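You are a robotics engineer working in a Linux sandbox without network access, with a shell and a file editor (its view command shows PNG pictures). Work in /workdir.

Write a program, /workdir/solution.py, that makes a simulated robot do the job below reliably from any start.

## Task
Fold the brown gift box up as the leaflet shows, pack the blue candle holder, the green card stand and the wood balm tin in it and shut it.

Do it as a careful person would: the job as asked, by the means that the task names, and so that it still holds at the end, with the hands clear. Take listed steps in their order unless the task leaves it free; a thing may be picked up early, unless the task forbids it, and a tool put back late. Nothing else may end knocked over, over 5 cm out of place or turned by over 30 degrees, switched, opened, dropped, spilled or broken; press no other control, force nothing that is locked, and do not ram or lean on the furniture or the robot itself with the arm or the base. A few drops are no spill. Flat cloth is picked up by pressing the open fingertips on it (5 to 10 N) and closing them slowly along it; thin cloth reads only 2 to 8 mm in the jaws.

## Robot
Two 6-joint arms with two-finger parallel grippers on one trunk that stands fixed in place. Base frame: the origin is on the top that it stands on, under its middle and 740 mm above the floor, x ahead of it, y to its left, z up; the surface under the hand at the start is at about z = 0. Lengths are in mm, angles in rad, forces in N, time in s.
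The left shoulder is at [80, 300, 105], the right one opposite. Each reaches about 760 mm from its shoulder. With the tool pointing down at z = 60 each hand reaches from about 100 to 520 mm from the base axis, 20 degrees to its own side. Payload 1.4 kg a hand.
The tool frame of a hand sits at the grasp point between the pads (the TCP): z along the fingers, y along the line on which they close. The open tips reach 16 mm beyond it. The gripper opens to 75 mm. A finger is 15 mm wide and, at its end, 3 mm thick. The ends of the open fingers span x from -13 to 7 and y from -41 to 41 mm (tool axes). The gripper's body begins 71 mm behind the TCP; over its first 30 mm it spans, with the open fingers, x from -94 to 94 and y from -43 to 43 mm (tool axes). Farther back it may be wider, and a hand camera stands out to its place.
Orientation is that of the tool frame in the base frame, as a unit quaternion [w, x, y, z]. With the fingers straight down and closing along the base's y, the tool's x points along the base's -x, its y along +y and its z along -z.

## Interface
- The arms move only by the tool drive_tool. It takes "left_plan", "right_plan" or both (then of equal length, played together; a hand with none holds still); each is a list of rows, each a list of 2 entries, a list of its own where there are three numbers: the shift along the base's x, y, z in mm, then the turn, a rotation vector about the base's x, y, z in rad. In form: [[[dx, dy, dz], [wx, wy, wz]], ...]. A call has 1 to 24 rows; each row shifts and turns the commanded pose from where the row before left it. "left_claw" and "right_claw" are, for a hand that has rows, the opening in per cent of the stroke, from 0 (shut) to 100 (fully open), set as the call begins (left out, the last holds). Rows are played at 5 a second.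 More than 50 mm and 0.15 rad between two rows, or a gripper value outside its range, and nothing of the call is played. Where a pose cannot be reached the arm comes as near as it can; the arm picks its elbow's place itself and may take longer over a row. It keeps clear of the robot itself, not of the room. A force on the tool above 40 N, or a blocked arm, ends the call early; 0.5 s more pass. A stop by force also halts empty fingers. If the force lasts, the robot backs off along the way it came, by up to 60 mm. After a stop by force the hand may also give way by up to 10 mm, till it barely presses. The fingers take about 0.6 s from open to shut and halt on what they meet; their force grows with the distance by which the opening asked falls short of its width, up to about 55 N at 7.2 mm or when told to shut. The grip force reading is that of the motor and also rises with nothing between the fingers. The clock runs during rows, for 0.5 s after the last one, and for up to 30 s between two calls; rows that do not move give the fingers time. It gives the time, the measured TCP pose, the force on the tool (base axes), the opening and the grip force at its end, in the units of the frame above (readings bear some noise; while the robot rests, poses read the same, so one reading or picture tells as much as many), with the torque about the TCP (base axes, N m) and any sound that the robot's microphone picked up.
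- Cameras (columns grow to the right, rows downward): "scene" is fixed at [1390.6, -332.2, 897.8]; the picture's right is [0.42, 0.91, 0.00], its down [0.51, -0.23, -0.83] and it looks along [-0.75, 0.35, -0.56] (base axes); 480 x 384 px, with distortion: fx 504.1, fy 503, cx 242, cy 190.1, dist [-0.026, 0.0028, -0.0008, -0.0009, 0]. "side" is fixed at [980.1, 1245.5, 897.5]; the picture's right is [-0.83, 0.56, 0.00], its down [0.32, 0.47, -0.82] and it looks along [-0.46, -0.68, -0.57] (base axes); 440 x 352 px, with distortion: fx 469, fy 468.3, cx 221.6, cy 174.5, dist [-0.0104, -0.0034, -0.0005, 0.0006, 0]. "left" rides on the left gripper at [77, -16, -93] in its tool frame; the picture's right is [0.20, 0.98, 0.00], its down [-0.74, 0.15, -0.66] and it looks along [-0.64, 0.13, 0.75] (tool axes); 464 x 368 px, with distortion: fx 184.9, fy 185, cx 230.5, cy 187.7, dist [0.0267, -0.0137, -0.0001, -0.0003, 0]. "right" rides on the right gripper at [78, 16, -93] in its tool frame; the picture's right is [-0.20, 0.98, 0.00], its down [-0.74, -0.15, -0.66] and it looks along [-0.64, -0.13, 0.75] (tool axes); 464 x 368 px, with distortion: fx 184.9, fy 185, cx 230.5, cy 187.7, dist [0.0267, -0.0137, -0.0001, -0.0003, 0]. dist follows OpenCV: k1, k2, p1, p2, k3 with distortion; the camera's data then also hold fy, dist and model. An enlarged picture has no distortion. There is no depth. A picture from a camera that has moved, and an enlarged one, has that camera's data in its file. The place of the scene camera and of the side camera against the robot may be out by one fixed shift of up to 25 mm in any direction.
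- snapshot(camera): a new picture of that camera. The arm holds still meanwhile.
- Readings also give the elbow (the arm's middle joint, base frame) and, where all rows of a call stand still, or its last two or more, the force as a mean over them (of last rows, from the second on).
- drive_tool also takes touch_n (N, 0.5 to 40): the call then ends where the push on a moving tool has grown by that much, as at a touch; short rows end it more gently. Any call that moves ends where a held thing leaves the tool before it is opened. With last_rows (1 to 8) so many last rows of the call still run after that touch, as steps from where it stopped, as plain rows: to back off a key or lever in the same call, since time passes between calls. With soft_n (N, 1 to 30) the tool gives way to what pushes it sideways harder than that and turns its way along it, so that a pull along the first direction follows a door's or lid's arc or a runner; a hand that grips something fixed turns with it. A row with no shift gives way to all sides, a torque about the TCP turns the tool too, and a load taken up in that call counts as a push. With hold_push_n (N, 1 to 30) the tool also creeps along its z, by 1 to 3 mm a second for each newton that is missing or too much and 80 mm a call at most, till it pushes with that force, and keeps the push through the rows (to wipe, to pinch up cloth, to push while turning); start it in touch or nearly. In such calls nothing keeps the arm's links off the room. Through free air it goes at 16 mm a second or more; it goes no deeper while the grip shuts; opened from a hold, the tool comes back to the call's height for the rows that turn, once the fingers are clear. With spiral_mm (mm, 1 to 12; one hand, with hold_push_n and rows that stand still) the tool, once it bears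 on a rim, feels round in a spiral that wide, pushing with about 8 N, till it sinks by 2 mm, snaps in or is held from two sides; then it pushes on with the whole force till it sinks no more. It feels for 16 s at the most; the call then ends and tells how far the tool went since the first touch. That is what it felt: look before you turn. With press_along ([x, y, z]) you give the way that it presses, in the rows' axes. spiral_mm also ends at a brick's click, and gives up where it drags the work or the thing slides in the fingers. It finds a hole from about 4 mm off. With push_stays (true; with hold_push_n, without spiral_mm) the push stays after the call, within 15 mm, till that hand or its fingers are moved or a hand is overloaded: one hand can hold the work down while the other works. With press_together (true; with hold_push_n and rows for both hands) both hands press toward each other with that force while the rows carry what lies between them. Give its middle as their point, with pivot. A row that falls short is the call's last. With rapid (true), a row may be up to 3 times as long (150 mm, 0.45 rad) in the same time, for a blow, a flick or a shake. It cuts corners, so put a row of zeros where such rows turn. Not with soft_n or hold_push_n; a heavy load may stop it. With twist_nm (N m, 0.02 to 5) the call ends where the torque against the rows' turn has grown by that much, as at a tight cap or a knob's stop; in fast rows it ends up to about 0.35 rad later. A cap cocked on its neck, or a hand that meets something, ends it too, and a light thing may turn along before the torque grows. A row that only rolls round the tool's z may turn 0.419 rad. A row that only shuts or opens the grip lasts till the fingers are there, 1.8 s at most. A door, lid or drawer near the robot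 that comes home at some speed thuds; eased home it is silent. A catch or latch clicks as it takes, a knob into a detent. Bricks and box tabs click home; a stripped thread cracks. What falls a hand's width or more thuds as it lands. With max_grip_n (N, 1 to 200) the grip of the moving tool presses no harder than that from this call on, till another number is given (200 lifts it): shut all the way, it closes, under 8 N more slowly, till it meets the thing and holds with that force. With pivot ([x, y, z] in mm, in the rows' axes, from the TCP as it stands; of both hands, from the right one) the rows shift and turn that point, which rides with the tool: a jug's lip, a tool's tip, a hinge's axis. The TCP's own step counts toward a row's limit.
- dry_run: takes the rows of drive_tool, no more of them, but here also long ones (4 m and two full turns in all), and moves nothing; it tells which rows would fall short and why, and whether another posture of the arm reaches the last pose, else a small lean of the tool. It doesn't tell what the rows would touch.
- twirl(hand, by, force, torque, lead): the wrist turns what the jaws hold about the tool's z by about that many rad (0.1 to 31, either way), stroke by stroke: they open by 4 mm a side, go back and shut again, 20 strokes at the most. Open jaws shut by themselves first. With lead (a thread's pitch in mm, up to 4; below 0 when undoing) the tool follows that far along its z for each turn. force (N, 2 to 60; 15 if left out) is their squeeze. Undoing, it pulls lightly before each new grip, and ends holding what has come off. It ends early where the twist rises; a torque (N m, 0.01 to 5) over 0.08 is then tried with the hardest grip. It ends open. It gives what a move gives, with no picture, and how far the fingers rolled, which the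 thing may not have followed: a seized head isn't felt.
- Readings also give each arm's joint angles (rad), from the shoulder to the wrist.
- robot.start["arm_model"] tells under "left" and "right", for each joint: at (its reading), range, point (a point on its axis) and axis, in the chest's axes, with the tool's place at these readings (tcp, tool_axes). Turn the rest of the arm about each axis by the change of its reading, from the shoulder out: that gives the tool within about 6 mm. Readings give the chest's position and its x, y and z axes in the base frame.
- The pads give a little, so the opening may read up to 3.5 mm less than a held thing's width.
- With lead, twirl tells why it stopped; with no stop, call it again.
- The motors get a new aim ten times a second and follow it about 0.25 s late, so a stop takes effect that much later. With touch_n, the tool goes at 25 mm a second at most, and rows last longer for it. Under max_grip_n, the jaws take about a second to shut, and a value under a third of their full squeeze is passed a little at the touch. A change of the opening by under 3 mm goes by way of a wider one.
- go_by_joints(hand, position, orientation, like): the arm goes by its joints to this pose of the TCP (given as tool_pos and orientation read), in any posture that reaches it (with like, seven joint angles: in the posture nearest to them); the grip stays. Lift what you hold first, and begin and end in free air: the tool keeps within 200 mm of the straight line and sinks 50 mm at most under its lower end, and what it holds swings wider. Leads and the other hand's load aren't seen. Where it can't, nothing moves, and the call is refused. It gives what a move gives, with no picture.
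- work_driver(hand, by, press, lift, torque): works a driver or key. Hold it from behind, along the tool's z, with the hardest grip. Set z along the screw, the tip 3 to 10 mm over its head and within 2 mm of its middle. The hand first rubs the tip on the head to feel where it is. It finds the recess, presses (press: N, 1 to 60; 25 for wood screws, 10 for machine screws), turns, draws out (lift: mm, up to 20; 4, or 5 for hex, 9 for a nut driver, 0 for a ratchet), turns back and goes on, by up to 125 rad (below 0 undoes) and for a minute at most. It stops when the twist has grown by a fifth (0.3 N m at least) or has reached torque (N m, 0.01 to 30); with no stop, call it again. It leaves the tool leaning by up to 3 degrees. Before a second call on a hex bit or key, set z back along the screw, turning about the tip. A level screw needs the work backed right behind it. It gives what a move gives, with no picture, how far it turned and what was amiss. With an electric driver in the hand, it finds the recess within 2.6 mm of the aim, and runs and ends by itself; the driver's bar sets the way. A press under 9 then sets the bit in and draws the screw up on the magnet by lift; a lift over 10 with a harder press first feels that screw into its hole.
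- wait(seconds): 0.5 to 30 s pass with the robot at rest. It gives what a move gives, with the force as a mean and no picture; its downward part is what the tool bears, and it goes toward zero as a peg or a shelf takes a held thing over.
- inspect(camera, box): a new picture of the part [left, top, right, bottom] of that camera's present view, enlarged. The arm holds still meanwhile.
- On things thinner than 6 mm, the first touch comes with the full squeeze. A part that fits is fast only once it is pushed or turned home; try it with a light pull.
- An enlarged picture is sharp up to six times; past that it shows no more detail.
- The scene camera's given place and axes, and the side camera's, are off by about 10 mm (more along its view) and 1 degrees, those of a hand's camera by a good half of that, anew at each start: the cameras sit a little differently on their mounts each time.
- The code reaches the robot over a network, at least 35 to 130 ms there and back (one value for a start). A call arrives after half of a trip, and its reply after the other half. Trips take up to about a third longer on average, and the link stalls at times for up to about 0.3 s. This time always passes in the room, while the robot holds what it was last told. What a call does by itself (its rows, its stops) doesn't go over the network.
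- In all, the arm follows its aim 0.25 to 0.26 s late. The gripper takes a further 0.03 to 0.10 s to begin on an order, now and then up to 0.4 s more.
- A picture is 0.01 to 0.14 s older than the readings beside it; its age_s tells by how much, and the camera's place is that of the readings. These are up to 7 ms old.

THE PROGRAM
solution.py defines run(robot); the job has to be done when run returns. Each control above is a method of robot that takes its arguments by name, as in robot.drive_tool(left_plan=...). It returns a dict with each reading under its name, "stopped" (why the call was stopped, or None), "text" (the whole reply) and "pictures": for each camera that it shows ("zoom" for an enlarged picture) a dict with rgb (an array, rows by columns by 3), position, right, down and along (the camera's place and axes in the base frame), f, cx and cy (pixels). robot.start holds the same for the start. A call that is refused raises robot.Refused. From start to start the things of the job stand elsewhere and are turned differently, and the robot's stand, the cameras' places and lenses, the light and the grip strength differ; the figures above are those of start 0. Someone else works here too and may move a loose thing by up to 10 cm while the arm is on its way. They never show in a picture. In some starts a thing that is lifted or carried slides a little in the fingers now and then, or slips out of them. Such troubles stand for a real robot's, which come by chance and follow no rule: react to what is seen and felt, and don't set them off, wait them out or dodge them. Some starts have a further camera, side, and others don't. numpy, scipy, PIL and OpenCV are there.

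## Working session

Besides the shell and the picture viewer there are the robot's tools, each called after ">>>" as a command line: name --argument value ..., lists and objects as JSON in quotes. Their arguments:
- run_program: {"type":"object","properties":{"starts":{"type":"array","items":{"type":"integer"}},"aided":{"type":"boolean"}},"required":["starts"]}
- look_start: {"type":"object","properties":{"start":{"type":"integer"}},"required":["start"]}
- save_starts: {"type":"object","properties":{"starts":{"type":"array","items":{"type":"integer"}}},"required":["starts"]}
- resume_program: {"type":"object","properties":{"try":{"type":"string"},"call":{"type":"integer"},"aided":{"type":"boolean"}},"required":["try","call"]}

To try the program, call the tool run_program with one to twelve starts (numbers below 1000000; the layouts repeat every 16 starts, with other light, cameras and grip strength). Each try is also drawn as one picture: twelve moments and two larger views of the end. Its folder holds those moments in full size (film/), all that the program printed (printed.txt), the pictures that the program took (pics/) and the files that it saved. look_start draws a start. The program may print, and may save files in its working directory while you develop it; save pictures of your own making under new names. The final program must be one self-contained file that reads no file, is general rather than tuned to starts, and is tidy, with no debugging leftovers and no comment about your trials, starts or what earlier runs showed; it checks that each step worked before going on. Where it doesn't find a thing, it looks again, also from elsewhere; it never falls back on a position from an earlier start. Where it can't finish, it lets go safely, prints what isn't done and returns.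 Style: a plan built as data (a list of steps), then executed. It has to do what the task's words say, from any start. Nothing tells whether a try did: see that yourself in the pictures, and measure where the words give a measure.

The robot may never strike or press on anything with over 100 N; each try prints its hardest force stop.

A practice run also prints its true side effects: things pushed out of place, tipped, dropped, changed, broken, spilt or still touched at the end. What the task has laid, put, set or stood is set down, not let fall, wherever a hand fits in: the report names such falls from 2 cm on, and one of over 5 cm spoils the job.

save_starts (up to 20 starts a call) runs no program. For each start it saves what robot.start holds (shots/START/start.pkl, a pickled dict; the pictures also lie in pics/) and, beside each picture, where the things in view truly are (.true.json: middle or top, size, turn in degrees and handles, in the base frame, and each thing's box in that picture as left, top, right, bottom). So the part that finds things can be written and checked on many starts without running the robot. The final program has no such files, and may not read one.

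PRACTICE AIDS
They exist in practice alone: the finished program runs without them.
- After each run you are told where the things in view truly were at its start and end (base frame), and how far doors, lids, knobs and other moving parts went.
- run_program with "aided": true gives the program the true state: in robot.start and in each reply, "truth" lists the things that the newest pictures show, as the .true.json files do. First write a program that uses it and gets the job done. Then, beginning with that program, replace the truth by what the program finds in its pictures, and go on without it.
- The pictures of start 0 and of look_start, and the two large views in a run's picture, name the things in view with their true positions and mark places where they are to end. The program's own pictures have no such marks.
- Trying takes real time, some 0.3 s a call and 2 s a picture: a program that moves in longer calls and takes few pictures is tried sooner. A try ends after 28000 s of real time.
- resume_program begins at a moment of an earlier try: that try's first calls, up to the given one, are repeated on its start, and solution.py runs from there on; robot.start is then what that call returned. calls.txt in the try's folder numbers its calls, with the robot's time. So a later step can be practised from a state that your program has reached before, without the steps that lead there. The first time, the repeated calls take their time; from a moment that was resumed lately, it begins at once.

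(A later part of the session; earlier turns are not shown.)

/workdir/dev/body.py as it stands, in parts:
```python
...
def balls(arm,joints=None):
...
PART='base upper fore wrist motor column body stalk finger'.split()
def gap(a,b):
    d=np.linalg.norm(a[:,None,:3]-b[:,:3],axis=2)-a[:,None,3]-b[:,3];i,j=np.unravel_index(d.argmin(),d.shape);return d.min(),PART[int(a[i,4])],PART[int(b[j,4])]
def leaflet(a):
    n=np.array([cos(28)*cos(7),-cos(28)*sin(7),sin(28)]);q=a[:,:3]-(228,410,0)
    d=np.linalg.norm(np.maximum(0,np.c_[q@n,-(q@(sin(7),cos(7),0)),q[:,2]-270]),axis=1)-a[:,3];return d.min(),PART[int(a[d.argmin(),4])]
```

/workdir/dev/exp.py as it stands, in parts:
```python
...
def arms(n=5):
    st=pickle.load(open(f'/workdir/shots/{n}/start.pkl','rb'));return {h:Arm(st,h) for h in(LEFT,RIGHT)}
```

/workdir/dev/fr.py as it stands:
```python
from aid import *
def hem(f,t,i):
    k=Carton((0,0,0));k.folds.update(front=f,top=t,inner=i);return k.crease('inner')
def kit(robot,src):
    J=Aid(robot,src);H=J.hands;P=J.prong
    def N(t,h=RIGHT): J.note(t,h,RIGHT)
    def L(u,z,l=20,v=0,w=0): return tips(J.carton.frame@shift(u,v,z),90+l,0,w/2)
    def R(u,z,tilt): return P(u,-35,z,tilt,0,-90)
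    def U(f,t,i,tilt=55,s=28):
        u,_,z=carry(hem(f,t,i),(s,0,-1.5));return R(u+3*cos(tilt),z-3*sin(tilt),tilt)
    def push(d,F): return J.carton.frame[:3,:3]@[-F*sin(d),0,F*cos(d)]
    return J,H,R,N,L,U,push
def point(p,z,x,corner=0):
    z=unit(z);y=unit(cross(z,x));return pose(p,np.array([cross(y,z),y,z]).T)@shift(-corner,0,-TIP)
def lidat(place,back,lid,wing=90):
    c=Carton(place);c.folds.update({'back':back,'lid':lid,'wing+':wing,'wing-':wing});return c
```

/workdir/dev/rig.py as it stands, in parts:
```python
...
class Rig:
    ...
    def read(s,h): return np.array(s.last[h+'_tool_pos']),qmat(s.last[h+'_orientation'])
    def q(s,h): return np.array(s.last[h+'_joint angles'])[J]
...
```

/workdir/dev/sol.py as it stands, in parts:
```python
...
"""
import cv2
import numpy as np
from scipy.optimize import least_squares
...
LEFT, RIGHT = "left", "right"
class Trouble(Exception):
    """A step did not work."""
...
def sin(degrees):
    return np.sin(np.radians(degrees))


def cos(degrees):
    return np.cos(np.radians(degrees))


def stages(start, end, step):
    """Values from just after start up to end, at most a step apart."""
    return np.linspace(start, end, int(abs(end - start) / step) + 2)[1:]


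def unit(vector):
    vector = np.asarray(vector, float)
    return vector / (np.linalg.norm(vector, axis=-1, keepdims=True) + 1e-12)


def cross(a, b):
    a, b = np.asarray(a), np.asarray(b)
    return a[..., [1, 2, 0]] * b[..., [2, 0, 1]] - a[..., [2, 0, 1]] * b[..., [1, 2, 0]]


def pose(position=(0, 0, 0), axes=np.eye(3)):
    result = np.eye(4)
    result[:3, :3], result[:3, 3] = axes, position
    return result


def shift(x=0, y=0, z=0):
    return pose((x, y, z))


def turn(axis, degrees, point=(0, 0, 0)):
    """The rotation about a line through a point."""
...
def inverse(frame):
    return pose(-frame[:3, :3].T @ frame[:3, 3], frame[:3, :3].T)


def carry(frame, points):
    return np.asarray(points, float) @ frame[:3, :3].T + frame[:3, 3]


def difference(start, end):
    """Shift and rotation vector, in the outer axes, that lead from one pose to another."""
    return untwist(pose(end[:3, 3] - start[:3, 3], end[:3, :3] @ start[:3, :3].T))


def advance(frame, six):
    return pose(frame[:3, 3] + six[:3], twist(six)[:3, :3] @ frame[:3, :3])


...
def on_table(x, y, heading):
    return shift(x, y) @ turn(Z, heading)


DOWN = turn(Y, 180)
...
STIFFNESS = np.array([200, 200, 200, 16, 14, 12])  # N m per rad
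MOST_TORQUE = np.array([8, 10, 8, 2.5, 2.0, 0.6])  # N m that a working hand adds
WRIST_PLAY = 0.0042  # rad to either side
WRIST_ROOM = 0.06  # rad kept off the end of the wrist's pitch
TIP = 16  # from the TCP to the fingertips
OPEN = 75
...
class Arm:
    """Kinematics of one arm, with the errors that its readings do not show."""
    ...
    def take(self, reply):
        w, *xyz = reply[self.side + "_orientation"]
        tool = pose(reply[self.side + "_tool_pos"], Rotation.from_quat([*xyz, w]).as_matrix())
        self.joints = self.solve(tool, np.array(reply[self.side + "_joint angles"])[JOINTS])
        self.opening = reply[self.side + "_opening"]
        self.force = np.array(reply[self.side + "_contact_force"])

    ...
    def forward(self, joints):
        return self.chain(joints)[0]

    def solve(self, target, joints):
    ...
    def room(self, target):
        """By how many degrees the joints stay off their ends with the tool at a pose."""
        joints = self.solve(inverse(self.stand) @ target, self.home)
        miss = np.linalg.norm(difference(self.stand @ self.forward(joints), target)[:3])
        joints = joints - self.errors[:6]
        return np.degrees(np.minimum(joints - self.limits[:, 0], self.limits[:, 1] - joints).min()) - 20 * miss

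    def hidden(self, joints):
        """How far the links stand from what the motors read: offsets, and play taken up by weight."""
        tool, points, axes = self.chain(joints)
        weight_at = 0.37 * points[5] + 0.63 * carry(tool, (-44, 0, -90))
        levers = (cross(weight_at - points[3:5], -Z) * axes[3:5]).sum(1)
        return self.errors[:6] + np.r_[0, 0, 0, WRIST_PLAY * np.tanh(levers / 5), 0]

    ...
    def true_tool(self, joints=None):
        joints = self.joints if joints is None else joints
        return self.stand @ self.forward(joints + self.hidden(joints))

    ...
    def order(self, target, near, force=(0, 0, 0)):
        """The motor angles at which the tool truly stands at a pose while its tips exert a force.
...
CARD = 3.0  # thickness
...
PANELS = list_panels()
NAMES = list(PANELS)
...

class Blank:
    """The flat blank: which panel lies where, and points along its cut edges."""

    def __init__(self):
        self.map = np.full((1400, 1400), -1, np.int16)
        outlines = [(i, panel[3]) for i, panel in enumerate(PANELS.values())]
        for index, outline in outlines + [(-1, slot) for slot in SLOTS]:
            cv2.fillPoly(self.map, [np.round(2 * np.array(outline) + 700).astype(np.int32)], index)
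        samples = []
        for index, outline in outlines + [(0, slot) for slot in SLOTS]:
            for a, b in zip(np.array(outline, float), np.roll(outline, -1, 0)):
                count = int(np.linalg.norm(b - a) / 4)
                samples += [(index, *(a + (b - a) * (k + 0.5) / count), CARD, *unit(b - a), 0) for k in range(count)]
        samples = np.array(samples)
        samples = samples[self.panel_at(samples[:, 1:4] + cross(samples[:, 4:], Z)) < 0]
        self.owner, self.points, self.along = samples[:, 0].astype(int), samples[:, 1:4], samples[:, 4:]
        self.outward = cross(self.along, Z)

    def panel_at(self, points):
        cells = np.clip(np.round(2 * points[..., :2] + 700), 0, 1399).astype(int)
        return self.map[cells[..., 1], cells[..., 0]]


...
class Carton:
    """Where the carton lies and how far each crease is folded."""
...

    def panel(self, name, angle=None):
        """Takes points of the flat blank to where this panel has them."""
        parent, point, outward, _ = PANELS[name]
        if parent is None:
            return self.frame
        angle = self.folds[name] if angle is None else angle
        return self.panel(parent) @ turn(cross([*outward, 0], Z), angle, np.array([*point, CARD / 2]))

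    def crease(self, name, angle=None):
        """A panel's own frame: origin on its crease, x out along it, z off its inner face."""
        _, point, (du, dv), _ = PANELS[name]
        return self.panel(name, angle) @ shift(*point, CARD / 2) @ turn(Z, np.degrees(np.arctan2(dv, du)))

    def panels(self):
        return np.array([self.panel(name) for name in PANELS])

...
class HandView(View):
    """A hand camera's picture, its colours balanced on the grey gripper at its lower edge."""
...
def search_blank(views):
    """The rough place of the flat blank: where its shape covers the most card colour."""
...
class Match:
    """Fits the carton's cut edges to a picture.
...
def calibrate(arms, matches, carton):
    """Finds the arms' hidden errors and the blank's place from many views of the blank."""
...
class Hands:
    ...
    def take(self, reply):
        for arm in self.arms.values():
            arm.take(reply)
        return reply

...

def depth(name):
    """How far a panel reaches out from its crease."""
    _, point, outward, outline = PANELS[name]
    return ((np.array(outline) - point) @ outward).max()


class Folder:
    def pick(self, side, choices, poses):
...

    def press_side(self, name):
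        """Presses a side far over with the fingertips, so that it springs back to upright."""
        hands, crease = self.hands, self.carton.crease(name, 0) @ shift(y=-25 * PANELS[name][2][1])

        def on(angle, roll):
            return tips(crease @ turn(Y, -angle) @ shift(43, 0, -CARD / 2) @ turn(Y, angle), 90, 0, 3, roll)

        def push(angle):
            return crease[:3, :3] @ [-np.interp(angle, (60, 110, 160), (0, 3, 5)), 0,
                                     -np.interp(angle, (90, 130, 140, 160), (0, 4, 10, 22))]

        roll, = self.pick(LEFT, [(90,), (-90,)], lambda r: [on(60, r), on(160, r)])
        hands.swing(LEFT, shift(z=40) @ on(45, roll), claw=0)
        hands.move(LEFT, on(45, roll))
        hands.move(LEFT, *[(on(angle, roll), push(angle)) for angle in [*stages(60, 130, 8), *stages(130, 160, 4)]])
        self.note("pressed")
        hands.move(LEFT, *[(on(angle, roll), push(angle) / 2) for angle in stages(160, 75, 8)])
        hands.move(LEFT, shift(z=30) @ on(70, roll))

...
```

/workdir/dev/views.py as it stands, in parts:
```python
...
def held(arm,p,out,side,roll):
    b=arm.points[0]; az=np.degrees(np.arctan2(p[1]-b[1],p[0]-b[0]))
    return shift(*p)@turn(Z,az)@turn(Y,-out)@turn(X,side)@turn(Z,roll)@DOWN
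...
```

```bash
cd /workdir; cp -r src src_old_ctx6; cp dev/sol.py dev/sol_old.py
python3 - <<'E'
import re
s=open('/workdir/src/10_base.py').read()
s=s.replace('import cv2\n','import re\nfrom collections import namedtuple\n\nimport cv2\n')
s=s.replace('MOST_TORQUE = np.array([8, 10, 8, 2.5, 2.0, 0.6])  # N m that a working hand adds\n','')
s=s.replace('''    def hidden(self, joints):''','''    def held(self, position, out=0, aside=0, roll=0):
        """The tool pointing down, leant away from the shoulder and aside, and rolled."""
        return (pose(position) @ turn(Z, bearing(position - self.points[0])) @ turn(Y, -out) @ turn(X, aside)
                @ turn(Z, roll) @ DOWN)

    def hidden(self, joints):''')
s=s.replace('''def stages(start''','''def bearing(vector):
    return np.degrees(np.arctan2(vector[1], vector[0]))


def wrapped(degrees, period=360):
    return (degrees + period / 2) % period - period / 2


def stages(start''')
open('/workdir/src/10_base.py','w').write(s)
s=open('/workdir/src/20_carton.py').read()
s=s.replace('''    def panel(self, name, angle=None):''','''    def at(self, u, v, z):
        return carry(self.frame, (u, v, z))

    def way(self, u, v, z):
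        return self.frame[:3, :3] @ (u, v, z)

    def folded(self, folds):
        return Carton(self.place, {**self.folds, **folds})

    def panel(self, name, angle=None):''')
s=s.replace('''        _, point, (du, dv), _ = PANELS[name]
        return self.panel(name, angle) @ shift(*point, CARD / 2) @ turn(Z, np.degrees(np.arctan2(dv, du)))''','''        _, point, outward, _ = PANELS[name]
        return self.panel(name, angle) @ shift(*point, CARD / 2) @ turn(Z, bearing(outward))''')
s=s.replace('''class Blank:''','''def depth(name):
    """How far a panel reaches out from its crease."""
    _, point, outward, outline = PANELS[name]
    return ((np.array(outline) - point) @ outward).max()


class Blank:''')
open('/workdir/src/20_carton.py','w').write(s)
E
cat > src/40_move.py <<'E'
# ---------------------------------------------------------------- moving

PARKED = {LEFT: ((420, 480, 160), 20), RIGHT: ((330, -280, 170), 25)}


class Hands:
    """Moves the two arms to true poses."""

    def __init__(self, robot):
        self.robot = robot
        self.arms = {side: Arm(robot.start, side) for side in (LEFT, RIGHT)}
        self.goals = {side: arm.true_tool() for side, arm in self.arms.items()}
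        self.clicks = 0

    def call(self, control, **arguments):
        try:
            reply = getattr(self.robot, control)(**arguments)
        except self.robot.Refused as refusal:
            raise Trouble(f"the robot refused a move: {refusal}") from refusal
        for arm in self.arms.values():
            arm.take(reply)
        self.clicks += "".join(re.findall("heard:.*", reply["text"])).count("click")
        return reply

    def wait(self, seconds=0.5):
        self.call("wait", seconds=seconds)

    def drive(self, paths, claws, options):
        plans = {side + "_claw": min(100.0, 100 * opening / OPEN)
                 for side, opening in claws.items() if opening is not None}
        for side, path in paths.items():
            tools = [self.arms[side].forward(joints) for joints in [self.arms[side].aim] + path]
            plans[side + "_plan"] = [difference(a, b).reshape(2, 3).tolist() for a, b in zip(tools, tools[1:])]
        reply = self.call("drive_tool", **plans, **options)
        for side, path in paths.items():
            self.arms[side].aim = path[-1]
        return reply

    def play(self, paths, claws=None, carrying=False, **options):
        """Plays lists of motor angles, a row each. Card that leaves a hand that is not carrying it is no trouble."""
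        count = max(map(len, paths.values()))
        paths = {side: path + path[-1:] * (count - len(path)) for side, path in paths.items()}
        for first in range(0, count, 24):
            reply = self.drive({side: path[first:first + 24] for side, path in paths.items()}, claws or {}, options)
            stop = reply["stopped"] or "".join(re.findall(".*out of reach", reply["text"]))
            if not stop:
                continue
            played = first + max([int(row) - 1 for row in re.findall(r"row (\d+)", stop)] + [0])
            rests = {side: paths.get(side, [])[played:] or [arm.aim] for side, arm in self.arms.items()}
            for side in self.arms if reply["stopped"] else paths:
                self.arms[side].aim = self.arms[side].joints
            if carrying or "held thing" not in stop:
                self.goals = {side: arm.true_tool() for side, arm in self.arms.items()}
                raise Trouble(stop)
            self.play({side: self.rows(side, self.arms[side].aim, rest[0], 40) + rest[1:]
                       for side, rest in rests.items()}, claws, **options)
            return

    def rows(self, side, start, end, pace):
        """Motor angles from one posture to another, in rows of at most so many mm."""
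        arm, count = self.arms[side], 1
        while True:
            path = [start + (end - start) * i / count for i in range(count + 1)]
            tools = [arm.forward(joints) for joints in path]
            steps = np.array([difference(a, b) for a, b in zip(tools, tools[1:])]).reshape(-1, 2, 3)
            excess = (np.linalg.norm(steps, axis=2) / [pace, 0.145]).max()
            if excess <= 1:
                return path[1:]
            count = int(count * excess) + 1

    def route(self, side, targets, force=(0, 0, 0), pace=35):
        """Rows along straight lines through poses, each alone or paired with the force to exert there."""
        arm, path, last = self.arms[side], [self.arms[side].aim], self.goals[side]
        for target in targets:
            target, push = target if isinstance(target, tuple) else (target, force)
            step = difference(last, target)
            count = int(max(np.linalg.norm(step[:3]) / (0.9 * pace), np.linalg.norm(step[3:]) / 0.13)) + 1
            for i in range(1, count + 1):
                path += self.rows(side, path[-1], arm.order(advance(last, step * i / count), path[-1], push), pace)
            last = target
        self.goals[side] = last
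        return path[1:]

    def move(self, side, *targets, claw=None, force=(0, 0, 0), pace=35, **options):
        self.play({side: self.route(side, targets, force, pace)}, {side: claw}, **options)

    def swing(self, side, target, claw=None):
        """Goes to a pose by the joints."""
        arm = self.arms[side]
        path = self.rows(side, arm.aim, arm.order(target, arm.home), 45)
        self.goals[side] = target
        self.play({side: path}, {side: claw}, max_grip_n=200)

    def claw(self, side, opening, force=200):
        self.play({side: [self.arms[side].aim] * (2 if opening else 5)}, {side: opening}, max_grip_n=force)

    def grasp(self, side, what, least, most, force=200):
        """Shuts the jaws and checks by their opening that they hold the thing."""
        self.claw(side, 0, force)
        if not least <= self.arms[side].opening <= most:
            raise Trouble(f"the {side} hand missed the {what}")

    def settle(self, side):
        """Nudges the joints of a free hand over the last bit, on which their friction has stopped them."""
        arm = self.arms[side]
        self.play({side: [arm.aim + np.clip(arm.aim - arm.joints, -0.025, 0.025)] * 3 + [arm.aim]})

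    def park(self, side):
        parked = self.arms[side].held(*PARKED[side])
        if np.abs(self.goals[side] - parked).max() > 1:
            self.rise(side, 110)
            self.swing(side, parked, OPEN)

    def rise(self, side, height):
        if self.goals[side][2, 3] < height - 1:
            self.move(side, shift(z=height - self.goals[side][2, 3]) @ self.goals[side])

    def let_go(self, side):
        """Frees a hand from whatever it touches, and brings the robot's aim into line with this one's."""
        arm = self.arms[side]
        self.move(side, arm.true_tool() @ shift(z=-3), claw=arm.opening + 22, max_grip_n=200)
        self.move(side, self.goals[side] @ shift(z=-50), pace=15)
        self.rise(side, 110)
        tool = arm.forward(arm.aim)
        self.call("go_by_joints", hand=side, position=tool[:3, 3].tolist(), like=np.insert(arm.aim, 2, 0).tolist(),
                  orientation=np.roll(Rotation.from_matrix(tool[:3, :3]).as_quat(), 1).tolist())


E
cat > src/50_look.py <<'E'
# ---------------------------------------------------------------- looking

# Postures (position, lean out, lean aside, roll) that show the work area and bend every joint differently.
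SURVEY = {
    LEFT: [((460, 370, 170), 25, -40, -90), ((410, 300, 130), 0, 20, -115), ((300, 220, 130), 10, 40, -105),
           ((340, 210, 110), 30, 0, -40), ((450, 240, 140), 15, 25, 5), ((470, 270, 140), 15, 5, -5),
           ((330, 380, 110), 30, -35, 50), ((340, 240, 120), 15, -45, 100), ((400, 180, 90), -5, -15, 110),
           ((350, 310, 100), 30, 15, 50), ((460, 130, 150), 25, 40, 85), ((380, 280, 110), 55, 0, 110)],
    RIGHT: [((310, 130, 180), 50, 35, 90), ((540, 120, 170), 50, 35, 90), ((290, 190, 160), 30, 30, 75),
            ((380, 140, 120), 20, -5, 80), ((280, 170, 90), 20, -30, 65), ((350, 190, 100), 35, -25, 60),
            ((440, 120, 120), 50, 45, -90), ((320, 80, 170), 30, 35, -110), ((320, 100, 160), 15, 10, -110),
            ((370, 200, 200), 45, -25, -105), ((320, 120, 140), 65, -10, -95), ((320, 90, 150), 75, 40, -110)],
}
STALK = (119, 0, -142)  # the end of the camera's stalk, in the tool frame


class Watcher:
    """Keeps track of the carton."""

    def __init__(self, robot):
        self.hands = Hands(robot)
        self.carton = None

    def picture(self, side):
        self.hands.wait()
        return HandView(self.hands.robot.snapshot(camera=side)["pictures"][side], self.hands.arms[side])

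    def survey(self):
        """Finds the flat blank, and learns from it where the hands truly are."""
        hands, views = self.hands, []
        for side, postures in SURVEY.items():
            for posture in postures:
                hands.swing(side, hands.arms[side].held(*posture), OPEN)
                views.append(self.picture(side))
            hands.park(side)
        self.carton = self.learn(views)

    def learn(self, views):
        carton = search_blank(views)
        return calibrate(list(self.hands.arms.values()), [Match(v, carton, camera=(12, .04)) for v in views], carton)

    def lookouts(self, target, distance):
        """Poses that show a point to the left camera, clear of the leaflet, the shoulder and the other hand."""
        arm, other = self.hands.arms[LEFT], carry(self.hands.goals[RIGHT], [STALK, -150 * Z])
        for roll in (55, -55, -110, 0, 110):
            tool = arm.held(target, 12, 0, roll)
            tool = pose(target - carry(tool @ arm.mount, distance * Z)) @ tool
            stalk = carry(tool, STALK)
            if (arm.room(tool) > 2 and (stalk[0] > 200 or stalk[1] < 340) and np.hypot(*(stalk - arm.points[0])[:2]) > 90
                    and np.linalg.norm(other - stalk, axis=1).min() > 150):
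                yield tool

    def look(self, *names):
        """Measures the carton anew, the named panels above all."""
        hands, views = self.hands, []
        middles = [self.carton.crease(name)[:3, 3] for name in names or ["floor"]]
        target = (self.carton.at(-20, 0, 40) + np.mean(middles, 0)) / 2
        tools = list(self.lookouts(target, 270 + 2 * min(25, self.carton.folds["back"])))[:2]
        for tool in sorted(tools, key=lambda tool: np.linalg.norm(difference(hands.goals[LEFT], tool)[3:])):
            hands.swing(LEFT, tool, OPEN)
            views.append(self.picture(LEFT))
        self.carton = self.fit(views, names)


E
cat > src/60_fold.py <<'E'
# ---------------------------------------------------------------- folding

# Places (x, y, heading) through which the carton is slid, clear of the tray and the leaflet.
TO_FRONT_PLACE = [(428, 255, 0), (550, 250, -15), (560, 270, -30), (545, 305, -45), (510, 320, -60),
                  (420, 320, -90), (370, 325, -103)]
TO_LID_PLACE = [(330, 240, -120), (240, 228, -145)]
RAISING_PLACE = (235, 222, -177)
PACKING_PLACE = (320, 218, -172)


def tips(crease, angle, out, off=0, roll=90, pitch=0):
    """The tool in line with a panel folded by an angle, its tips so far out from the crease."""
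    return (crease @ turn(Y, 90 - angle) @ shift(off, 0, out) @ turn(X, pitch) @ turn(Z, roll)
            @ shift(z=TIP) @ DOWN)


def pointing(position, along, edge, corner=0):
    """The tool with its tips at a point, its fingers along one direction and their straight edge toward another."""
    across = unit(cross(along, edge))
    return pose(position, np.array([cross(across, unit(along)), across, unit(along)]).T) @ shift(-corner, 0, -TIP)


def on_hem(front, top, inner, out):
    """The u and z of a point on the outer face of the inner wall."""
    hem = Carton((0, 0, 0)).folded({"front": front, "top": top, "inner": inner})
    return carry(hem.crease("inner"), (out, 0, -CARD / 2))[::2]


class Folder(Watcher):
    """Folds the blank up. Card springs back, so each crease is bent well past where it is to stay."""

    pinned = None

    def easiest(self, choices, poses):
        """The first choice whose poses the left arm reaches with ease, or else the best one."""
        return max(choices, key=lambda choice: min(10, *map(self.hands.arms[LEFT].room, poses(*choice))))

    def crease(self, name, along=0, lean=55):
        """Pinches a flap between its crease and its edge, and leans it over."""
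        hands, rest, down, inside = self.hands, max(0, self.carton.folds[name]), (0, 0, -18), 5
        span = depth(name) * cos(rest) + inside
        crease = self.carton.crease(name, 0) @ shift(-inside, along, CARD / 2)
        roll, = self.easiest([(90,), (-90,)], lambda r: [tips(crease, a, 0, span / 2, r) for a in (87, 90 + lean)])

        def at(angle, opening, out=0):
            return tips(crease, 90 + angle, out, opening / 2, roll)

        hands.swing(LEFT, at(-2.5, span + 7, 66), span + 7)
        hands.move(LEFT, at(-2.5, span + 7, 5), pace=20)
        hands.settle(LEFT)
        hands.move(LEFT, at(-2.5, span + 7), force=down, pace=4)
        hands.move(LEFT, *[at(-2.5, span - 1)] * 3, force=down, claw=0, max_grip_n=18)
        hands.move(LEFT, *[at(angle, span - 2) for angle in stages(0, lean, 5)], force=down)
        self.carton.folds[name] = 30 if rest < 25 else 70
        back = max(0, 0.57 * (rest + lean - 12) - rest)
        hands.move(LEFT, *[at(angle, span - 2) for angle in stages(lean, back, 7)], force=down)
        hands.move(LEFT, at(back, span, 3), claw=span + 14, max_grip_n=200)
        hands.move(LEFT, at(back, span, 25), at(0, span, 66))

    def hold_wall(self, walls, places=()):
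        """Takes whichever of some standing walls can best be held on the way through some places."""
        def at(name, along, roll, place=self.carton.place, out=24, off=0):
            return tips(Carton(place).crease(name) @ shift(y=along), 90, out, off - 3.3 * (name == "front"), roll)

        hands = self.hands
        hold = self.easiest([(name, along, roll) for name, along in walls for roll in (90, -90)],
                            lambda *hold: [at(*hold, place) for place in (self.carton.place, *places)])
        overhang = depth(hold[0]) * cos(self.carton.folds[hold[0]])
        hands.swing(LEFT, at(*hold, out=70, off=0.7 * overhang), 34 + overhang / 2)
        hands.move(LEFT, at(*hold, off=0.7 * overhang), pace=15)
        hands.move(LEFT, at(*hold, out=25), claw=0, pace=5)
        hands.grasp(LEFT, "wall", 0.8, 13)
        hands.move(LEFT, at(*hold, out=26.5))

    def release_wall(self):
        self.hands.move(LEFT, self.hands.goals[LEFT] @ shift(z=1.5))
        self.hands.claw(LEFT, 34)
        self.hands.move(LEFT, self.hands.goals[LEFT] @ shift(z=-45))

    def slide(self, places):
        """Slides the carton, which the left hand holds, along the table."""
        hands = self.hands
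        hold, path = inverse(self.carton.frame) @ hands.goals[LEFT], []
        for start, end in zip([self.carton.place, *np.array(places)], np.array(places)):
            parts = stages(0, 1, 1 / (1e-6 + np.abs((end - start) / [14, 14, 4]).max()))
            path += [on_table(*start + part * (end - start)) @ hold for part in parts]
        try:
            hands.move(LEFT, *path, carrying=True)
        finally:
            frame = hands.goals[LEFT] @ inverse(hold)
            self.carton.place = np.array([*frame[:2, 3], bearing(frame[:, 0])])

    def away_from(self, place):
        """How far the carton is from a place; a degree counts as 2.5 mm."""
        x, y, heading = self.carton.place - place
        return np.linalg.norm([x, y, 2.5 * wrapped(heading)])

    def bring(self, way, *walls):
        """Takes the carton by a wall and slides it along what is left of a way."""
        way = way[np.argmin([self.away_from(place) for place in way]):]
        self.carton.place[2] = way[0][2] + wrapped(self.carton.place[2] - way[0][2])
        self.unpin()
        self.hold_wall([(name, along) for name in walls for along in (0, 35, -35)], way)
        self.slide(way)
        self.release_wall()

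    def from_front(self, u, v, z, tilt, opening=0, roll=-90):
        """The right tool as it comes from the front, its lower fingertip at a place on the carton."""
        return (self.carton.frame @ shift(u, v, z) @ turn(Y, tilt) @ shift(-opening / 2 - 3, 0, TIP)
                @ turn(Z, roll) @ DOWN)

    def from_above(self, u, v, z, lean=0, opening=0):
        """The left tool with its jaws along the carton, its hinder fingertip at a place on it."""
        return tips(self.carton.frame @ shift(u, v, z), 90 + lean, 0, opening / 2)

    def pin(self, v):
        """Holds the carton down at its front with the right hand."""
        hands, locked = self.hands, self.carton.folds["front"] > 75
        if self.pinned == v:
            return
        tool = self.from_front(62, 0, 52, 78) if locked else self.from_front(160, v, 3, 52)
        hands.rise(RIGHT, 80)
        hands.swing(RIGHT, shift(z=105 - tool[2, 3]) @ tool, 0)
        hands.move(RIGHT, shift(z=7) @ tool, pace=20)
        hands.move(RIGHT, tool, force=(0, 0, -10), pace=4)
        self.pinned = v

    def unpin(self):
        self.pinned = None
        self.hands.park(RIGHT)

    def press_side(self, name):
        """Presses a side far over with the fingertips, so that it springs back to upright."""
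        hands, crease = self.hands, self.carton.crease(name, 0) @ shift(y=-25 * PANELS[name][2][1])

        def on(angle, roll):
            return tips(crease @ turn(Y, -angle) @ shift(42, 0, -CARD / 2) @ turn(Y, angle), 90, 0, 3, roll)

        def push(angle):
            return crease[:3, :3] @ [-np.interp(angle, (60, 110, 160), (0, 3, 4)), 0,
                                     -np.interp(angle, (90, 130, 140, 160), (0, 4, 10, 21))]

        roll, = self.easiest([(90,), (-90,)], lambda r: [on(60, r), on(160, r)])
        start = min(55, self.carton.folds[name] - 20)
        self.pin(-40)
        hands.swing(LEFT, shift(z=45) @ on(start, roll), 0)
        hands.move(LEFT, on(start, roll))
        hands.move(LEFT, *[(on(a, roll), push(a)) for a in [*stages(start, 130, 8), *stages(130, 160, 4)]])
        hands.move(LEFT, *[(on(a, roll), push(a) / 2) for a in stages(160, 75, 8)], shift(z=30) @ on(70, roll))
        self.carton.folds[name] = 85

    def turn_ear(self, name):
        """Sweeps an ear round against its side; low down, so that the side stays as it is."""
        hands, carton = self.hands, self.carton
        end, sign = PANELS[name][2][0], PANELS[PANELS[name][0]][2][1]
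        hinge = carton.at(*PANELS[name][1], 9)
        midway = wrapped(bearing(carton.way(end, 0, 0)) - bearing(hinge - hands.arms[LEFT].points[0]))

        def onward(angle):
            return carton.way(-end * sin(angle), -sign * cos(angle), 0)

        def at(angle):
            roll = midway - end * sign * (angle - 90)
            short = np.clip(roll, -105, 105) - roll
            lean = 5 + 18 * sin(min(90, abs(short)))
            return pointing(hinge + 38 * onward(angle - 90) - 4.5 * onward(angle),
                            sin(lean) * onward(angle) - cos(lean) * Z, onward(angle - end * sign * short), 3)

        start = carton.folds[name] - 30
        self.pin(50 if name == "front ear-" else -40)
        hands.swing(LEFT, shift(z=62) @ at(start), 0)
        hands.move(LEFT, at(start), pace=20)
        hands.move(LEFT, *[(at(a), onward(a) * (1.5 if a < 170 else 3)) for a in stages(start, 176, 7)])
        hands.move(LEFT, *[at(a) for a in stages(176, 72, 7)], shift(z=62) @ at(72))
        carton.folds[name] = 90

    def reach_under_front(self):
        """Lifts the carton a little, so that the right fingers can slip under the inner wall."""
        hands = self.hands
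        self.pinned = None
        hands.rise(RIGHT, 70)
        hands.swing(RIGHT, self.from_front(230, -35, 75, 45), 0)
        self.hold_wall([("side+", -30)])
        hold, frame = hands.goals[LEFT], self.carton.frame
        hands.move(LEFT, frame @ turn(Y, -2.6, np.array([-280, 0, 0])) @ inverse(frame) @ hold, carrying=True)
        hands.move(RIGHT, *[self.from_front(u, -35, z, 45) for u, z in ((230, 45), (200, 7), (170, 5))], pace=12)
        hands.move(LEFT, shift(z=1.5) @ hold)
        self.release_wall()

    def roll_front(self):
        """Raises the front wall and rolls the inner wall over the front ears."""
        hands = self.hands

        def pushing(front, top, inner, tilt, way, force):
            u, z = on_hem(front, top, inner, 28)
            return (self.from_front(u + 3 * cos(tilt), -35, z - 3 * sin(tilt), tilt),
                    self.carton.way(-sin(way), 0, cos(way)) * force)

        def on_ears(z, roll):
            ends = [carry(self.carton.crease(ear), (46, 0, 0)) for ear in ("back ear+", "back ear-")]
            middle = np.mean(ends, 0)
            return tips(on_table(*middle[:2], bearing(ends[0] - ends[1]) - 90), 90, z, 0, roll) @ shift(2)

        self.reach_under_front()
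        self.look("front")
        hands.swing(LEFT, self.from_above(-30, 0, 70, 20), 0)
        hands.move(LEFT, self.from_above(-30, 0, 9, 20))
        hands.move(LEFT, self.from_above(-30, 0, 4, 20), force=self.carton.way(2, 0, -22), pace=4)
        hands.move(RIGHT, *[pushing(angle, 7, 7, 50, angle + 14, 1.5) for angle in stages(0, 88, 10)], pace=12)
        hands.move(RIGHT, pushing(91, 22, 12, 55, 140, 4), pushing(91, 42, 10, 55, 165, 4), pace=8)

        # Pressing on the back ears holds the sides upright, so that the front ears lie low.
        roll, = self.easiest([(0,), (180,)], lambda r: [on_ears(40, r)])
        hands.move(LEFT, self.from_above(-30, 0, 9, 20), self.from_above(-30, 0, 75, 20))
        hands.swing(LEFT, on_ears(75, roll), OPEN)
        hands.move(LEFT, on_ears(50, roll))
        hands.move(LEFT, on_ears(41, roll), force=(0, 0, -20), pace=4)
        hands.move(RIGHT, pushing(89, 18, 8, 55, 130, 2), pace=8)
        hands.move(RIGHT, pushing(90, 42, 10, 55, 165, 4), pushing(90, 60, 10, 55, 175, 5), pace=8)
        hands.move(RIGHT, pushing(89, 78, 10, 55, 180, 5), pushing(89, 85, 20, 55, 180, 6), pace=6)
        hands.move(LEFT, on_ears(75, roll))

        # The left jaws take the roll over and close on it.
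        hands.swing(LEFT, self.from_above(0, 30, 85, 10, 48), 48)
        hands.move(LEFT, self.from_above(47, 30, 60, 3, 48))
        hands.move(LEFT, self.from_above(47, 30, 41, 3, 48), force=(0, 0, -6), pace=6)
        hands.move(LEFT, self.from_above(50, 30, 35, 0, 36), force=(0, 0, -6), pace=6, claw=36)
        hands.move(RIGHT, hands.goals[RIGHT] @ shift(z=-150))
        for inner in (50, 60, 70, 80):
            u, z = on_hem(89, 88, inner, 31)
            hands.move(LEFT, self.from_above(u, 30, z, 0, 85 - u), claw=85 - u, force=(0, 0, -4), pace=6)
        hands.move(LEFT, self.from_above(74, 30, 20, 0, 9), claw=0)
        hands.grasp(LEFT, "rolled wall", 7, 24)
        hands.move(LEFT, hands.goals[LEFT], force=(0, 0, -15))
        self.carton.folds.update(front=90, top=70, inner=106)
        hands.claw(LEFT, 30)
        hands.move(LEFT, self.from_above(64, 30, 70, 0, 30))

    def lock_front(self):
        """Squeezes the double wall flat and presses its tabs down into the slots."""
        hands = self.hands
        hands.swing(LEFT, self.from_above(66, 25, 70, 0, 24), 30)
        hands.move(LEFT, self.from_above(66, 25, 10, 0, 24), pace=15)
        hands.grasp(LEFT, "double wall", 6, 16)
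        hands.move(LEFT, hands.goals[LEFT], force=(0, 0, -20), pace=3)
        hands.move(LEFT, hands.goals[LEFT])
        hands.claw(LEFT, 24)
        hands.move(LEFT, self.from_above(66, 25, 66, 0, 24))
        hands.move(LEFT, self.from_above(73, 0, 66), claw=0)
        hands.move(LEFT, self.from_above(73, 0, 56))
        for force in (15, 22):
            hands.move(LEFT, self.from_above(73, 0, 53), force=(0, 0, -force), pace=3)
        hands.move(LEFT, self.from_above(73, 0, 75))
        self.carton.folds.update(top=93, inner=86)

    def on_wing(self, back, pitch, out=16):
        lid = self.carton.folded({"back": back, "lid": back / 20})
        return tips(lid.crease("wing-", 0) @ shift(y=10), 72, out, 0, -90, pitch)

    def hold_wing(self, pitch):
        back = self.carton.folds["back"]
        self.hands.swing(LEFT, self.on_wing(back, pitch, 66), 34)
        self.hands.move(LEFT, self.on_wing(back, pitch), pace=15)
        self.hands.grasp(LEFT, "wing", 0.8, 6)

    def raise_back(self):
        """Stands the back wall up by a wing of the lid, lets it back, and slides the box to where it is packed."""
        hands = self.hands
        self.unpin()
        self.carton.place[2] = RAISING_PLACE[2] + wrapped(self.carton.place[2] - RAISING_PLACE[2])
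        self.hold_wing(15)
        self.slide([RAISING_PLACE])
        hands.move(LEFT, *[self.on_wing(a, 15) for a in stages(self.carton.folds["back"], 90, 5)], carrying=True)
        hands.move(LEFT, *[self.on_wing(a, 15) for a in stages(90, 32, 6)], carrying=True)
        self.carton.folds["back"] = 32
        self.slide([PACKING_PLACE])
        hands.claw(LEFT, 28)
        hands.move(LEFT, self.on_wing(32, 15, 66))


E
cat > src/70_pack.py <<'E'
# ---------------------------------------------------------------- packing and shutting

# width: between the jaws; period: the turn after which it looks the same; spot: its place on the box's floor.
Thing = namedtuple("Thing", "name width period spot")
HOLDER = Thing("blue candle holder", 54, 60, (30, 33))
STAND = Thing("green card stand", 42, 180, (0, -38))
TIN = Thing("wood balm tin", 49, 1, (-35, 33))


class Job(Folder):
    """Packs the folded box and shuts it."""

    def __init__(self, robot):
        super().__init__(robot)
        self.packed = set()

    def over(self, x, y, heading, z, lean):
        """The left tool with its jaws across a heading, leant away from the shoulder along it."""
        return on_table(x, y, heading) @ shift(z=z) @ turn(Y, -lean) @ shift(-4, 0, 6) @ DOWN

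    def pack(self, thing):
        """Sets a thing down on its spot in the box."""
        hands = self.hands
        x, y, heading = self.find(thing)
        outward = np.array([x, y, 0]) - hands.arms[LEFT].points[0]
        source = (x, y, bearing(outward) + wrapped(heading - bearing(outward), thing.period))
        goal = (*self.carton.at(*thing.spot, 0)[:2], self.carton.place[2] + 180)
        lean, = self.easiest([(20,), (30,), (38,)], lambda a: [self.over(*source, z, a) for z in (19, 80)])
        hands.swing(LEFT, self.over(*source, 90, lean), OPEN)
        hands.move(LEFT, self.over(*source, 19, lean), pace=20)
        hands.grasp(LEFT, thing.name, thing.width - 5, thing.width + 3, 40)
        hands.move(LEFT, self.over(*source, 80, lean), self.over(*goal, 80, lean), carrying=True)
        hands.move(LEFT, self.over(*goal, 18, lean), pace=15)
        hands.claw(LEFT, thing.width + 10)
        hands.move(LEFT, self.over(*goal, 90, lean))
        self.packed.add(thing)

    def hold_lid(self):
        """Raises the lid by one wing, and clamps it with the right jaws, which press the other wing flat."""
        hands = self.hands

        def fork(v, inside):
            lid = self.carton.crease("lid")
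            return pointing(carry(lid, (86, -v, inside)), lid[:3, :3] @ (-sin(12), cos(12), 0), -lid[:3, 0])

        self.hold_wing(25)
        hands.move(LEFT, *[self.on_wing(a, 25) for a in stages(self.carton.folds["back"], 84, 5)],
                   force=(0, 0, -1.5), carrying=True)
        self.carton.folds.update(back=84, lid=4)
        hands.swing(RIGHT, fork(175, 11), 40)
        self.glance("back", "lid")
        hands.move(RIGHT, fork(100, 11))
        hands.move(RIGHT, fork(62, 11), pace=8)
        hands.move(RIGHT, fork(48, 5), claw=24, pace=4)
        hands.move(RIGHT, fork(46, 3), claw=0, pace=4)
        hands.grasp(RIGHT, "lid", 3, 9)
        self.carton.folds["wing+"] = 175
        hands.claw(LEFT, 28)
        hands.move(LEFT, hands.goals[LEFT] @ shift(z=-40))
        hands.move(LEFT, pose(self.carton.way(0, -28, 10)) @ hands.goals[LEFT], claw=0)

    def glance(self, *names):
        self.carton = self.fit([self.picture(LEFT), self.picture(RIGHT)], names)

    def shut(self):
        """The right hand brings the lid down, while the left one tucks the free wing and the flap in."""
        hands = self.hands

        def at(lid, back=90):
            return self.carton.folded({"back": back, "lid": lid})

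        def holding(lid, back=90):
            return shift(z=-1) @ at(lid, back).crease("lid") @ hold

        def on_wing(lid, fold=102, off=0):
            return pointing(carry(at(lid).crease("wing-", fold), (30, -10, -CARD / 2 - off)),
                            self.carton.way(-0.3, 0.4, -1), self.carton.way(0, 1, 0), 5)

        def on_flap(lid, fold=104, off=0):
            return pointing(carry(at(lid).crease("flap", fold), (22, 28, -CARD / 2 - off)),
                            self.carton.way(-0.55, 0, -1), self.carton.way(0, -1, 0)) @ shift(y=3)

        def on_lid(lid, off=0):
            return pointing(carry(at(lid).crease("lid"), (135, 25, -CARD / 2 - off)),
                            self.carton.way(-0.2, 0, -1), self.carton.way(0, -1, 0))

        def tuck(on, lids, push):
            hands.play({LEFT: hands.route(LEFT, map(on, lids), self.carton.way(*push), 8),
                        RIGHT: hands.route(RIGHT, map(holding, lids), -self.carton.way(*push), 8)})

        def measure_hold():
            self.glance("back", "lid")
            return inverse(self.carton.crease("lid")) @ hands.arms[RIGHT].true_tool()

        self.hold_lid()
        hands.swing(LEFT, shift(z=10) @ on_wing(28, 55, 22))
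        hold = measure_hold()
        start = np.array([self.carton.folds["lid"], self.carton.folds["back"]])
        hands.move(RIGHT, *[holding(*start + part * ((28, 90) - start)) for part in stages(0, 1, 0.12)], carrying=True)
        self.carton = at(28)
        hold = measure_hold()
        hands.move(LEFT, on_wing(28, 55, 8))
        tuck(on_wing, [28], (0, 2, 0))
        tuck(on_wing, stages(28, 52, 2.5), (0, 2, 0))
        hands.move(LEFT, on_wing(52, 70, 15), shift(z=90) @ on_wing(52, 70, 15))
        hands.move(RIGHT, *map(holding, stages(52, 66, 4)), carrying=True)
        self.carton = at(66).folded({"wing-": 88})
        hold = measure_hold()
        hands.swing(LEFT, shift(z=50) @ on_flap(66, 50, 15))
        hands.move(LEFT, on_flap(66, 50, 8), on_flap(66, 75))
        tuck(on_flap, [66], (-2, 0, 0))
        tuck(on_flap, stages(66, 79, 2), (-2, 0, 0))
        hands.move(LEFT, on_flap(79, 90, 12), shift(z=40) @ on_flap(79, 90, 12), on_lid(79, 15))
        hands.move(LEFT, on_lid(79), force=(0, 0, -1), pace=6)

        # The right jaws leave low, so that the flattened wing unfolds inside the wall.
        opened = shift(z=10) @ hands.goals[RIGHT]
        hands.move(RIGHT, opened, opened, claw=32, pace=4, force=(0, 0, -1.5))
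        for sunk, out in ((4, 15), (8, 30)):
            hands.move(RIGHT, shift(z=-sunk) @ opened @ shift(z=-out), pace=8, force=(0, 0, -1.5))
        hands.move(RIGHT, opened @ shift(z=-60), pace=10)
        hands.move(LEFT, on_lid(90), force=(0, 0, -8), pace=5)
        hands.move(LEFT, on_lid(90, 30), pace=5)
        hands.move(LEFT, on_lid(90, 80))
        self.carton = at(90).folded({"wing+": 90, "flap": 90})
        hands.park(RIGHT)


E
cat > src/90_plan.py <<'E'
# ---------------------------------------------------------------- the plan

# A step is tried until its check holds. After each try the carton is looked at, the watched panels above all.
# After a failed try the plan goes back by so many steps; a step that is not vital may stay short of its check.
Step = namedtuple("Step", "what action check watched tries back vital", defaults=((), 3, 0, True))


def do(method, *arguments):
    return lambda job: method(job, *arguments)


def folded(name, least):
    return lambda job: job.carton.folds[name] >= least


def lies_at(place, within):
    return lambda job: job.away_from(place) < within


def creasing(what, name, along=0):
    return Step(f"crease {what}", do(Job.crease, name, along), folded(name, 50), [name], tries=6)


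def standing(what, name):
    return Step(f"stand {what} up", do(Job.press_side, name), folded(name, 82), [name], tries=2, vital=False)


def turning(what, name, least):
    return Step(f"turn {what} in", do(Job.turn_ear, name), folded(name, least), [name], tries=2, vital=False)


def packing(thing):
    return Step(f"pack the {thing.name}", do(Job.pack, thing), lambda job: thing in job.packed, tries=5)


def is_rolled(job):
    return job.carton.folds["front"] > 80 and job.carton.folds["top"] + job.carton.folds["inner"] > 160


def is_shut(job):
    return all(job.carton.folds[name] > 82 for name in ("back", "lid", "flap", "wing+", "wing-"))


PLAN = [
    Step("find the blank", Job.survey, lambda job: job.carton is not None, ["side-"]),
    creasing("the first side", "side-"),
    Step("turn the front to the right hand", do(Job.bring, TO_FRONT_PLACE, "side-"), lies_at(TO_FRONT_PLACE[-1], 25)),
    creasing("the second side", "side+"),
    standing("the first side", "side-"),
    standing("the second side", "side+"),
    turning("the second back ear", "back ear+", 78),
    turning("the second front ear", "front ear+", 72),
    turning("the first back ear", "back ear-", 78),
    turning("the first front ear", "front ear-", 72),
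    Step("roll the front wall over the ears", Job.roll_front, is_rolled, ["front", "inner"], back=4),
    Step("press the tabs into the slots", Job.lock_front, lambda job: job.hands.clicks >= 2, ["inner"], back=1),
    turning("the second back ear", "back ear+", 83),
    turning("the first back ear", "back ear-", 83),
    Step("turn the lid to the left hand", do(Job.bring, TO_LID_PLACE, "side+", "front", "side-"),
         lies_at(TO_LID_PLACE[-1], 25), ["wing+"]),
    creasing("the first wing", "wing+", -14),
    creasing("the second wing", "wing-", 14),
    creasing("the flap", "flap"),
    Step("raise the back wall", Job.raise_back, folded("back", 8), ["back"]),
    packing(HOLDER),
    packing(STAND),
    packing(TIN),
    Step("shut the lid, wings and flap inside", Job.shut, is_shut, ["lid"], tries=1),
]


def attempt(job, step):
    try:
        step.action(job)
    except Trouble as trouble:
        print(f"{step.what}: {trouble}")
        job.let_go()
    job.look(*step.watched)


def execute(job, plan, index=0):
    """Works through a plan; returns the steps that are left undone."""
    tries = [0] * len(plan)
    while index < len(plan):
        step = plan[index]
        if step.check(job) or tries[index] == step.tries and not step.vital:
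            index += 1
        elif tries[index] == step.tries:
            break
        else:
            tries[index] += 1
            attempt(job, step)
            if not step.check(job):
                index -= step.back
    return plan[index:]


def run(robot):
    undone = execute(Job(robot), PLAN)
    print("Not done: " + "; ".join(step.what for step in undone) if undone else "The box is packed and shut.")
E
python3 - <<'E'
s=open('/workdir/src/60_fold.py').read()
s=s.replace('''    def press_side(self''','''    def let_go(self):
        self.hands.let_go(LEFT)
        self.hands.let_go(RIGHT)
        self.unpin()

    def press_side(self''')
open('/workdir/src/60_fold.py','w').write(s)
E
mkdir -p dev/old; mv dev/aid.py dev/fr.py dev/fold.py dev/t5.py dev/views.py dev/rig.py dev/vis.py dev/kin.py dev/old/; cp dev/fake.py dev/old/
cat > dev/fake.py <<'E'
"""offline check of the whole plan: python3 dev/fake.py START [first last]  (arms follow at once, folds go as expected)"""
import sys,os,pickle,traceback,json,glob; sys.path[:0]=['/workdir/dev']
from body import *
import sol
def truth(n): return {t['name']:t for f in sorted(glob.glob(f'/workdir/shots/{n}/pics/*.true.json')) for t in (lambda j:j if isinstance(j,list) else j['things'])(json.load(open(f)))}
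def where(): return ' '.join(f'{f.name}:{f.lineno}' for f in traceback.extract_stack() if f.filename.endswith('sol.py') and f.name not in('execute','attempt','<lambda>','play','drive','call','move'))
class Fake:
    class Refused(Exception): pass
    def __init__(s,n):
        s.start=pickle.load(open(f'/workdir/shots/{n}/start.pkl','rb'));s.r={**s.start,'text':'','stopped':None};s.A={h:Arm(s.start,h) for h in(LEFT,RIGHT)};s.calls=0;s.pics=0
    def wait(s,**k): s.r['t']+=.6;s.calls+=1;return s.r
    go_by_joints=wait
    def drive_tool(s,**k):
        G=[];Lf=[];hit=set();w=where();low=99
        for h,a in s.A.items():
            if h+'_claw' in k: a.opening=s.r[h+'_opening']=k[h+'_claw']*.75
        for i in range(len(k.get('left_plan') or k['right_plan'])):
            for h,a in s.A.items():
                if h+'_plan' in k:
                    row=np.array(k[h+'_plan'][i]);assert (np.linalg.norm(row,axis=1)<=[50,.15]).all()
                    a.joints=a.solve(advance(a.forward(a.joints),row.ravel()),a.joints)
            b=[balls(a) for a in s.A.values()];G.append(gap(*b));Lf.append(leaflet(b[0]))
            m=b[0] if 'left_plan' in k else b[1];q=m[(m[:,4]>2)&(m[:,4]<8)];low=min(low,(q[:,2]-q[:,3]).min())
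            if s.job.carton is not None:
                m=m[(m[:,4]>2)&(m[:,4]<8+('swing' in w))]
                for j,F in enumerate(s.job.carton.panels()):
                    p=carry(inverse(F),m[:,:3]);o=np.array(PANELS[NAMES[j]][3]);d=np.linalg.norm(p-np.clip(p,[*o.min(0),0],[*o.max(0),3]),axis=1)-m[:,3]
                    if d.min()<6: hit.add((NAMES[j],PART[int(m[d.argmin(),4])]))
        if min(G)[0]<32: print(s.step,w,'gap %.0f %s %s'%min(G))
        if min(Lf)[0]<35: print(s.step,w,'leaflet %.0f %s'%min(Lf))
        if low<15: print(s.step,w,'low %.0f'%low)
        if hit: print(s.step,w,'near',hit)
        for h,a in s.A.items():
            T=a.forward(a.joints);s.r[h+'_tool_pos']=T[:3,3];s.r[h+'_orientation']=np.roll(Rotation.from_matrix(T[:3,:3]).as_quat(),1);s.r[h+'_joint angles']=np.insert(a.joints,2,0)
            if h+'_plan' in k:
                r=a.room(s.job.hands.goals[h])
                if r<3 and 'survey' not in w: print(s.step,w,h,'room %.0f'%r,'z %.0f'%T[2,3],np.degrees(a.joints[3:]).round())
        s.r['t']+=.2*len(k.get('left_plan') or k['right_plan'])
        return s.wait()
def main(n,last=99,quiet=0):
    R=Fake(n);T=truth(n);b=T['brown gift box']
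    class J(Job):
        def picture(s,h): s.hands.wait();R.pics+=1
        def learn(s,v): return Carton([*b['centre'][:2],b['yaw']-90])
        def fit(s,v,n):
            if len(v)<2: print(R.step,'only',len(v),'views')
            return s.carton
        def find(s,t): return (*T[t.name]['centre'][:2],T[t.name].get('yaw',0))
    j=R.job=J(R);j.hands.grasp=lambda h,*a:j.hands.claw(h,0)
    for i,st in enumerate(PLAN[:last]):
        R.step=i;t=R.r['t']
        if i in(12,13): j.carton.folds[st.watched[0]]=65
        sol.attempt(j,st)
        if not quiet: print(f'[{i} {st.what} {R.r["t"]-t:.0f}s]',end=' ' )
    print('\n',n,round(R.r['t']),'s',R.calls,'calls',R.pics,'pictures')
if __name__=='__main__':
    for n in eval('['+sys.argv[1]+']'): main(n,*map(int,sys.argv[2:]))
E
python3 dev/build.py; time python3 dev/fake.py 5 99 1
```

```text
2 only 1 views
3 crease:777 low 11
4 press_side:874 pin:849 low -0
4 look:720 swing:624 leaflet 31 stalk
4 only 1 views
turn the second back ear in: the left hand does not reach there
6 let_go:858 let_go:653 low 2
6 let_go:858 let_go:654 low 11
7 turn_ear:899 pin:849 low -0
7 turn_ear:900 swing:624 left room -2 z 87 [81. 88. 28.]
7 only 1 views
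8 turn_ear:900 swing:624 leaflet 5 body
8 turn_ear:901 leaflet -18 body
8 turn_ear:902 leaflet -18 body
8 only 1 views
9 turn_ear:899 pin:849 low -3
9 turn_ear:900 swing:624 leaflet 28 stalk
9 turn_ear:902 gap 24 body body
9 turn_ear:902 leaflet 35 upper
9 only 1 views
10 only 0 views
10 roll_front:954 gap 21 finger body
10 roll_front:955 gap 21 finger body
10 roll_front:956 gap 14 body body
10 roll_front:957 gap 9 body body
10 only 0 views
11 only 0 views
12 turn_ear:899 pin:847 swing:624 gap -6 finger finger
12 turn_ear:899 pin:848 gap -6 finger finger
12 turn_ear:899 pin:849 gap 6 finger finger
12 turn_ear:899 pin:849 low -15
12 turn_ear:900 swing:624 left room -16 z 86 [67. 89.  5.]
12 turn_ear:903 left room 2 z 87 [84. 87. 38.]
13 turn_ear:900 swing:624 leaflet 32 stalk
13 only 1 views
14 bring:826 unpin:854 park:643 rise:648 gap 3 finger finger
14 bring:826 unpin:854 park:643 rise:648 low 9
14 bring:826 unpin:854 park:644 swing:624 gap 19 body finger
14 only 1 views
15 only 1 views
16 crease:777 near {('back ear+', 'stalk')}
16 crease:777 left room -4 z -7 [ 75. 127.  51.]
16 crease:780 near {('back ear+', 'stalk')}
16 only 1 views
17 crease:777 low -9
17 crease:777 near {('lid', 'body'), ('back', 'body'), ('wing-', 'body')}
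17 crease:780 low 4
17 crease:780 near {('lid', 'body'), ('wing-', 'body')}
17 only 1 views
18 raise_back:1001 slide:812 left room -1 z 32 [ 83.  74. -11.]
18 raise_back:1002 leaflet 28 wrist
18 raise_back:1002 near {('side-', 'stalk')}
18 raise_back:1003 leaflet 29 wrist
18 raise_back:1003 near {('side-', 'stalk')}
18 only 1 views
19 only 1 views
20 only 1 views
21 only 1 views
22 shut:1112 tuck:1097 near {('flap', 'body')}
22 shut:1113 tuck:1097 near {('flap', 'body'), ('wing-', 'body'), ('wing-', 'column')}
22 shut:1114 near {('flap', 'body'), ('wing-', 'body')}
22 shut:1115 low 13
22 shut:1118 swing:624 leaflet 35 upper
22 shut:1119 leaflet 30 upper
22 shut:1122 leaflet 28 upper
22 shut:1127 low 3
22 shut:1129 low 6
22 shut:1129 low 3
22 shut:1130 low 7
22 only 1 views

 5 617 s 347 calls 59 pictures
real	0m17.302s
user	0m16.963s
sys	0m0.184s
```

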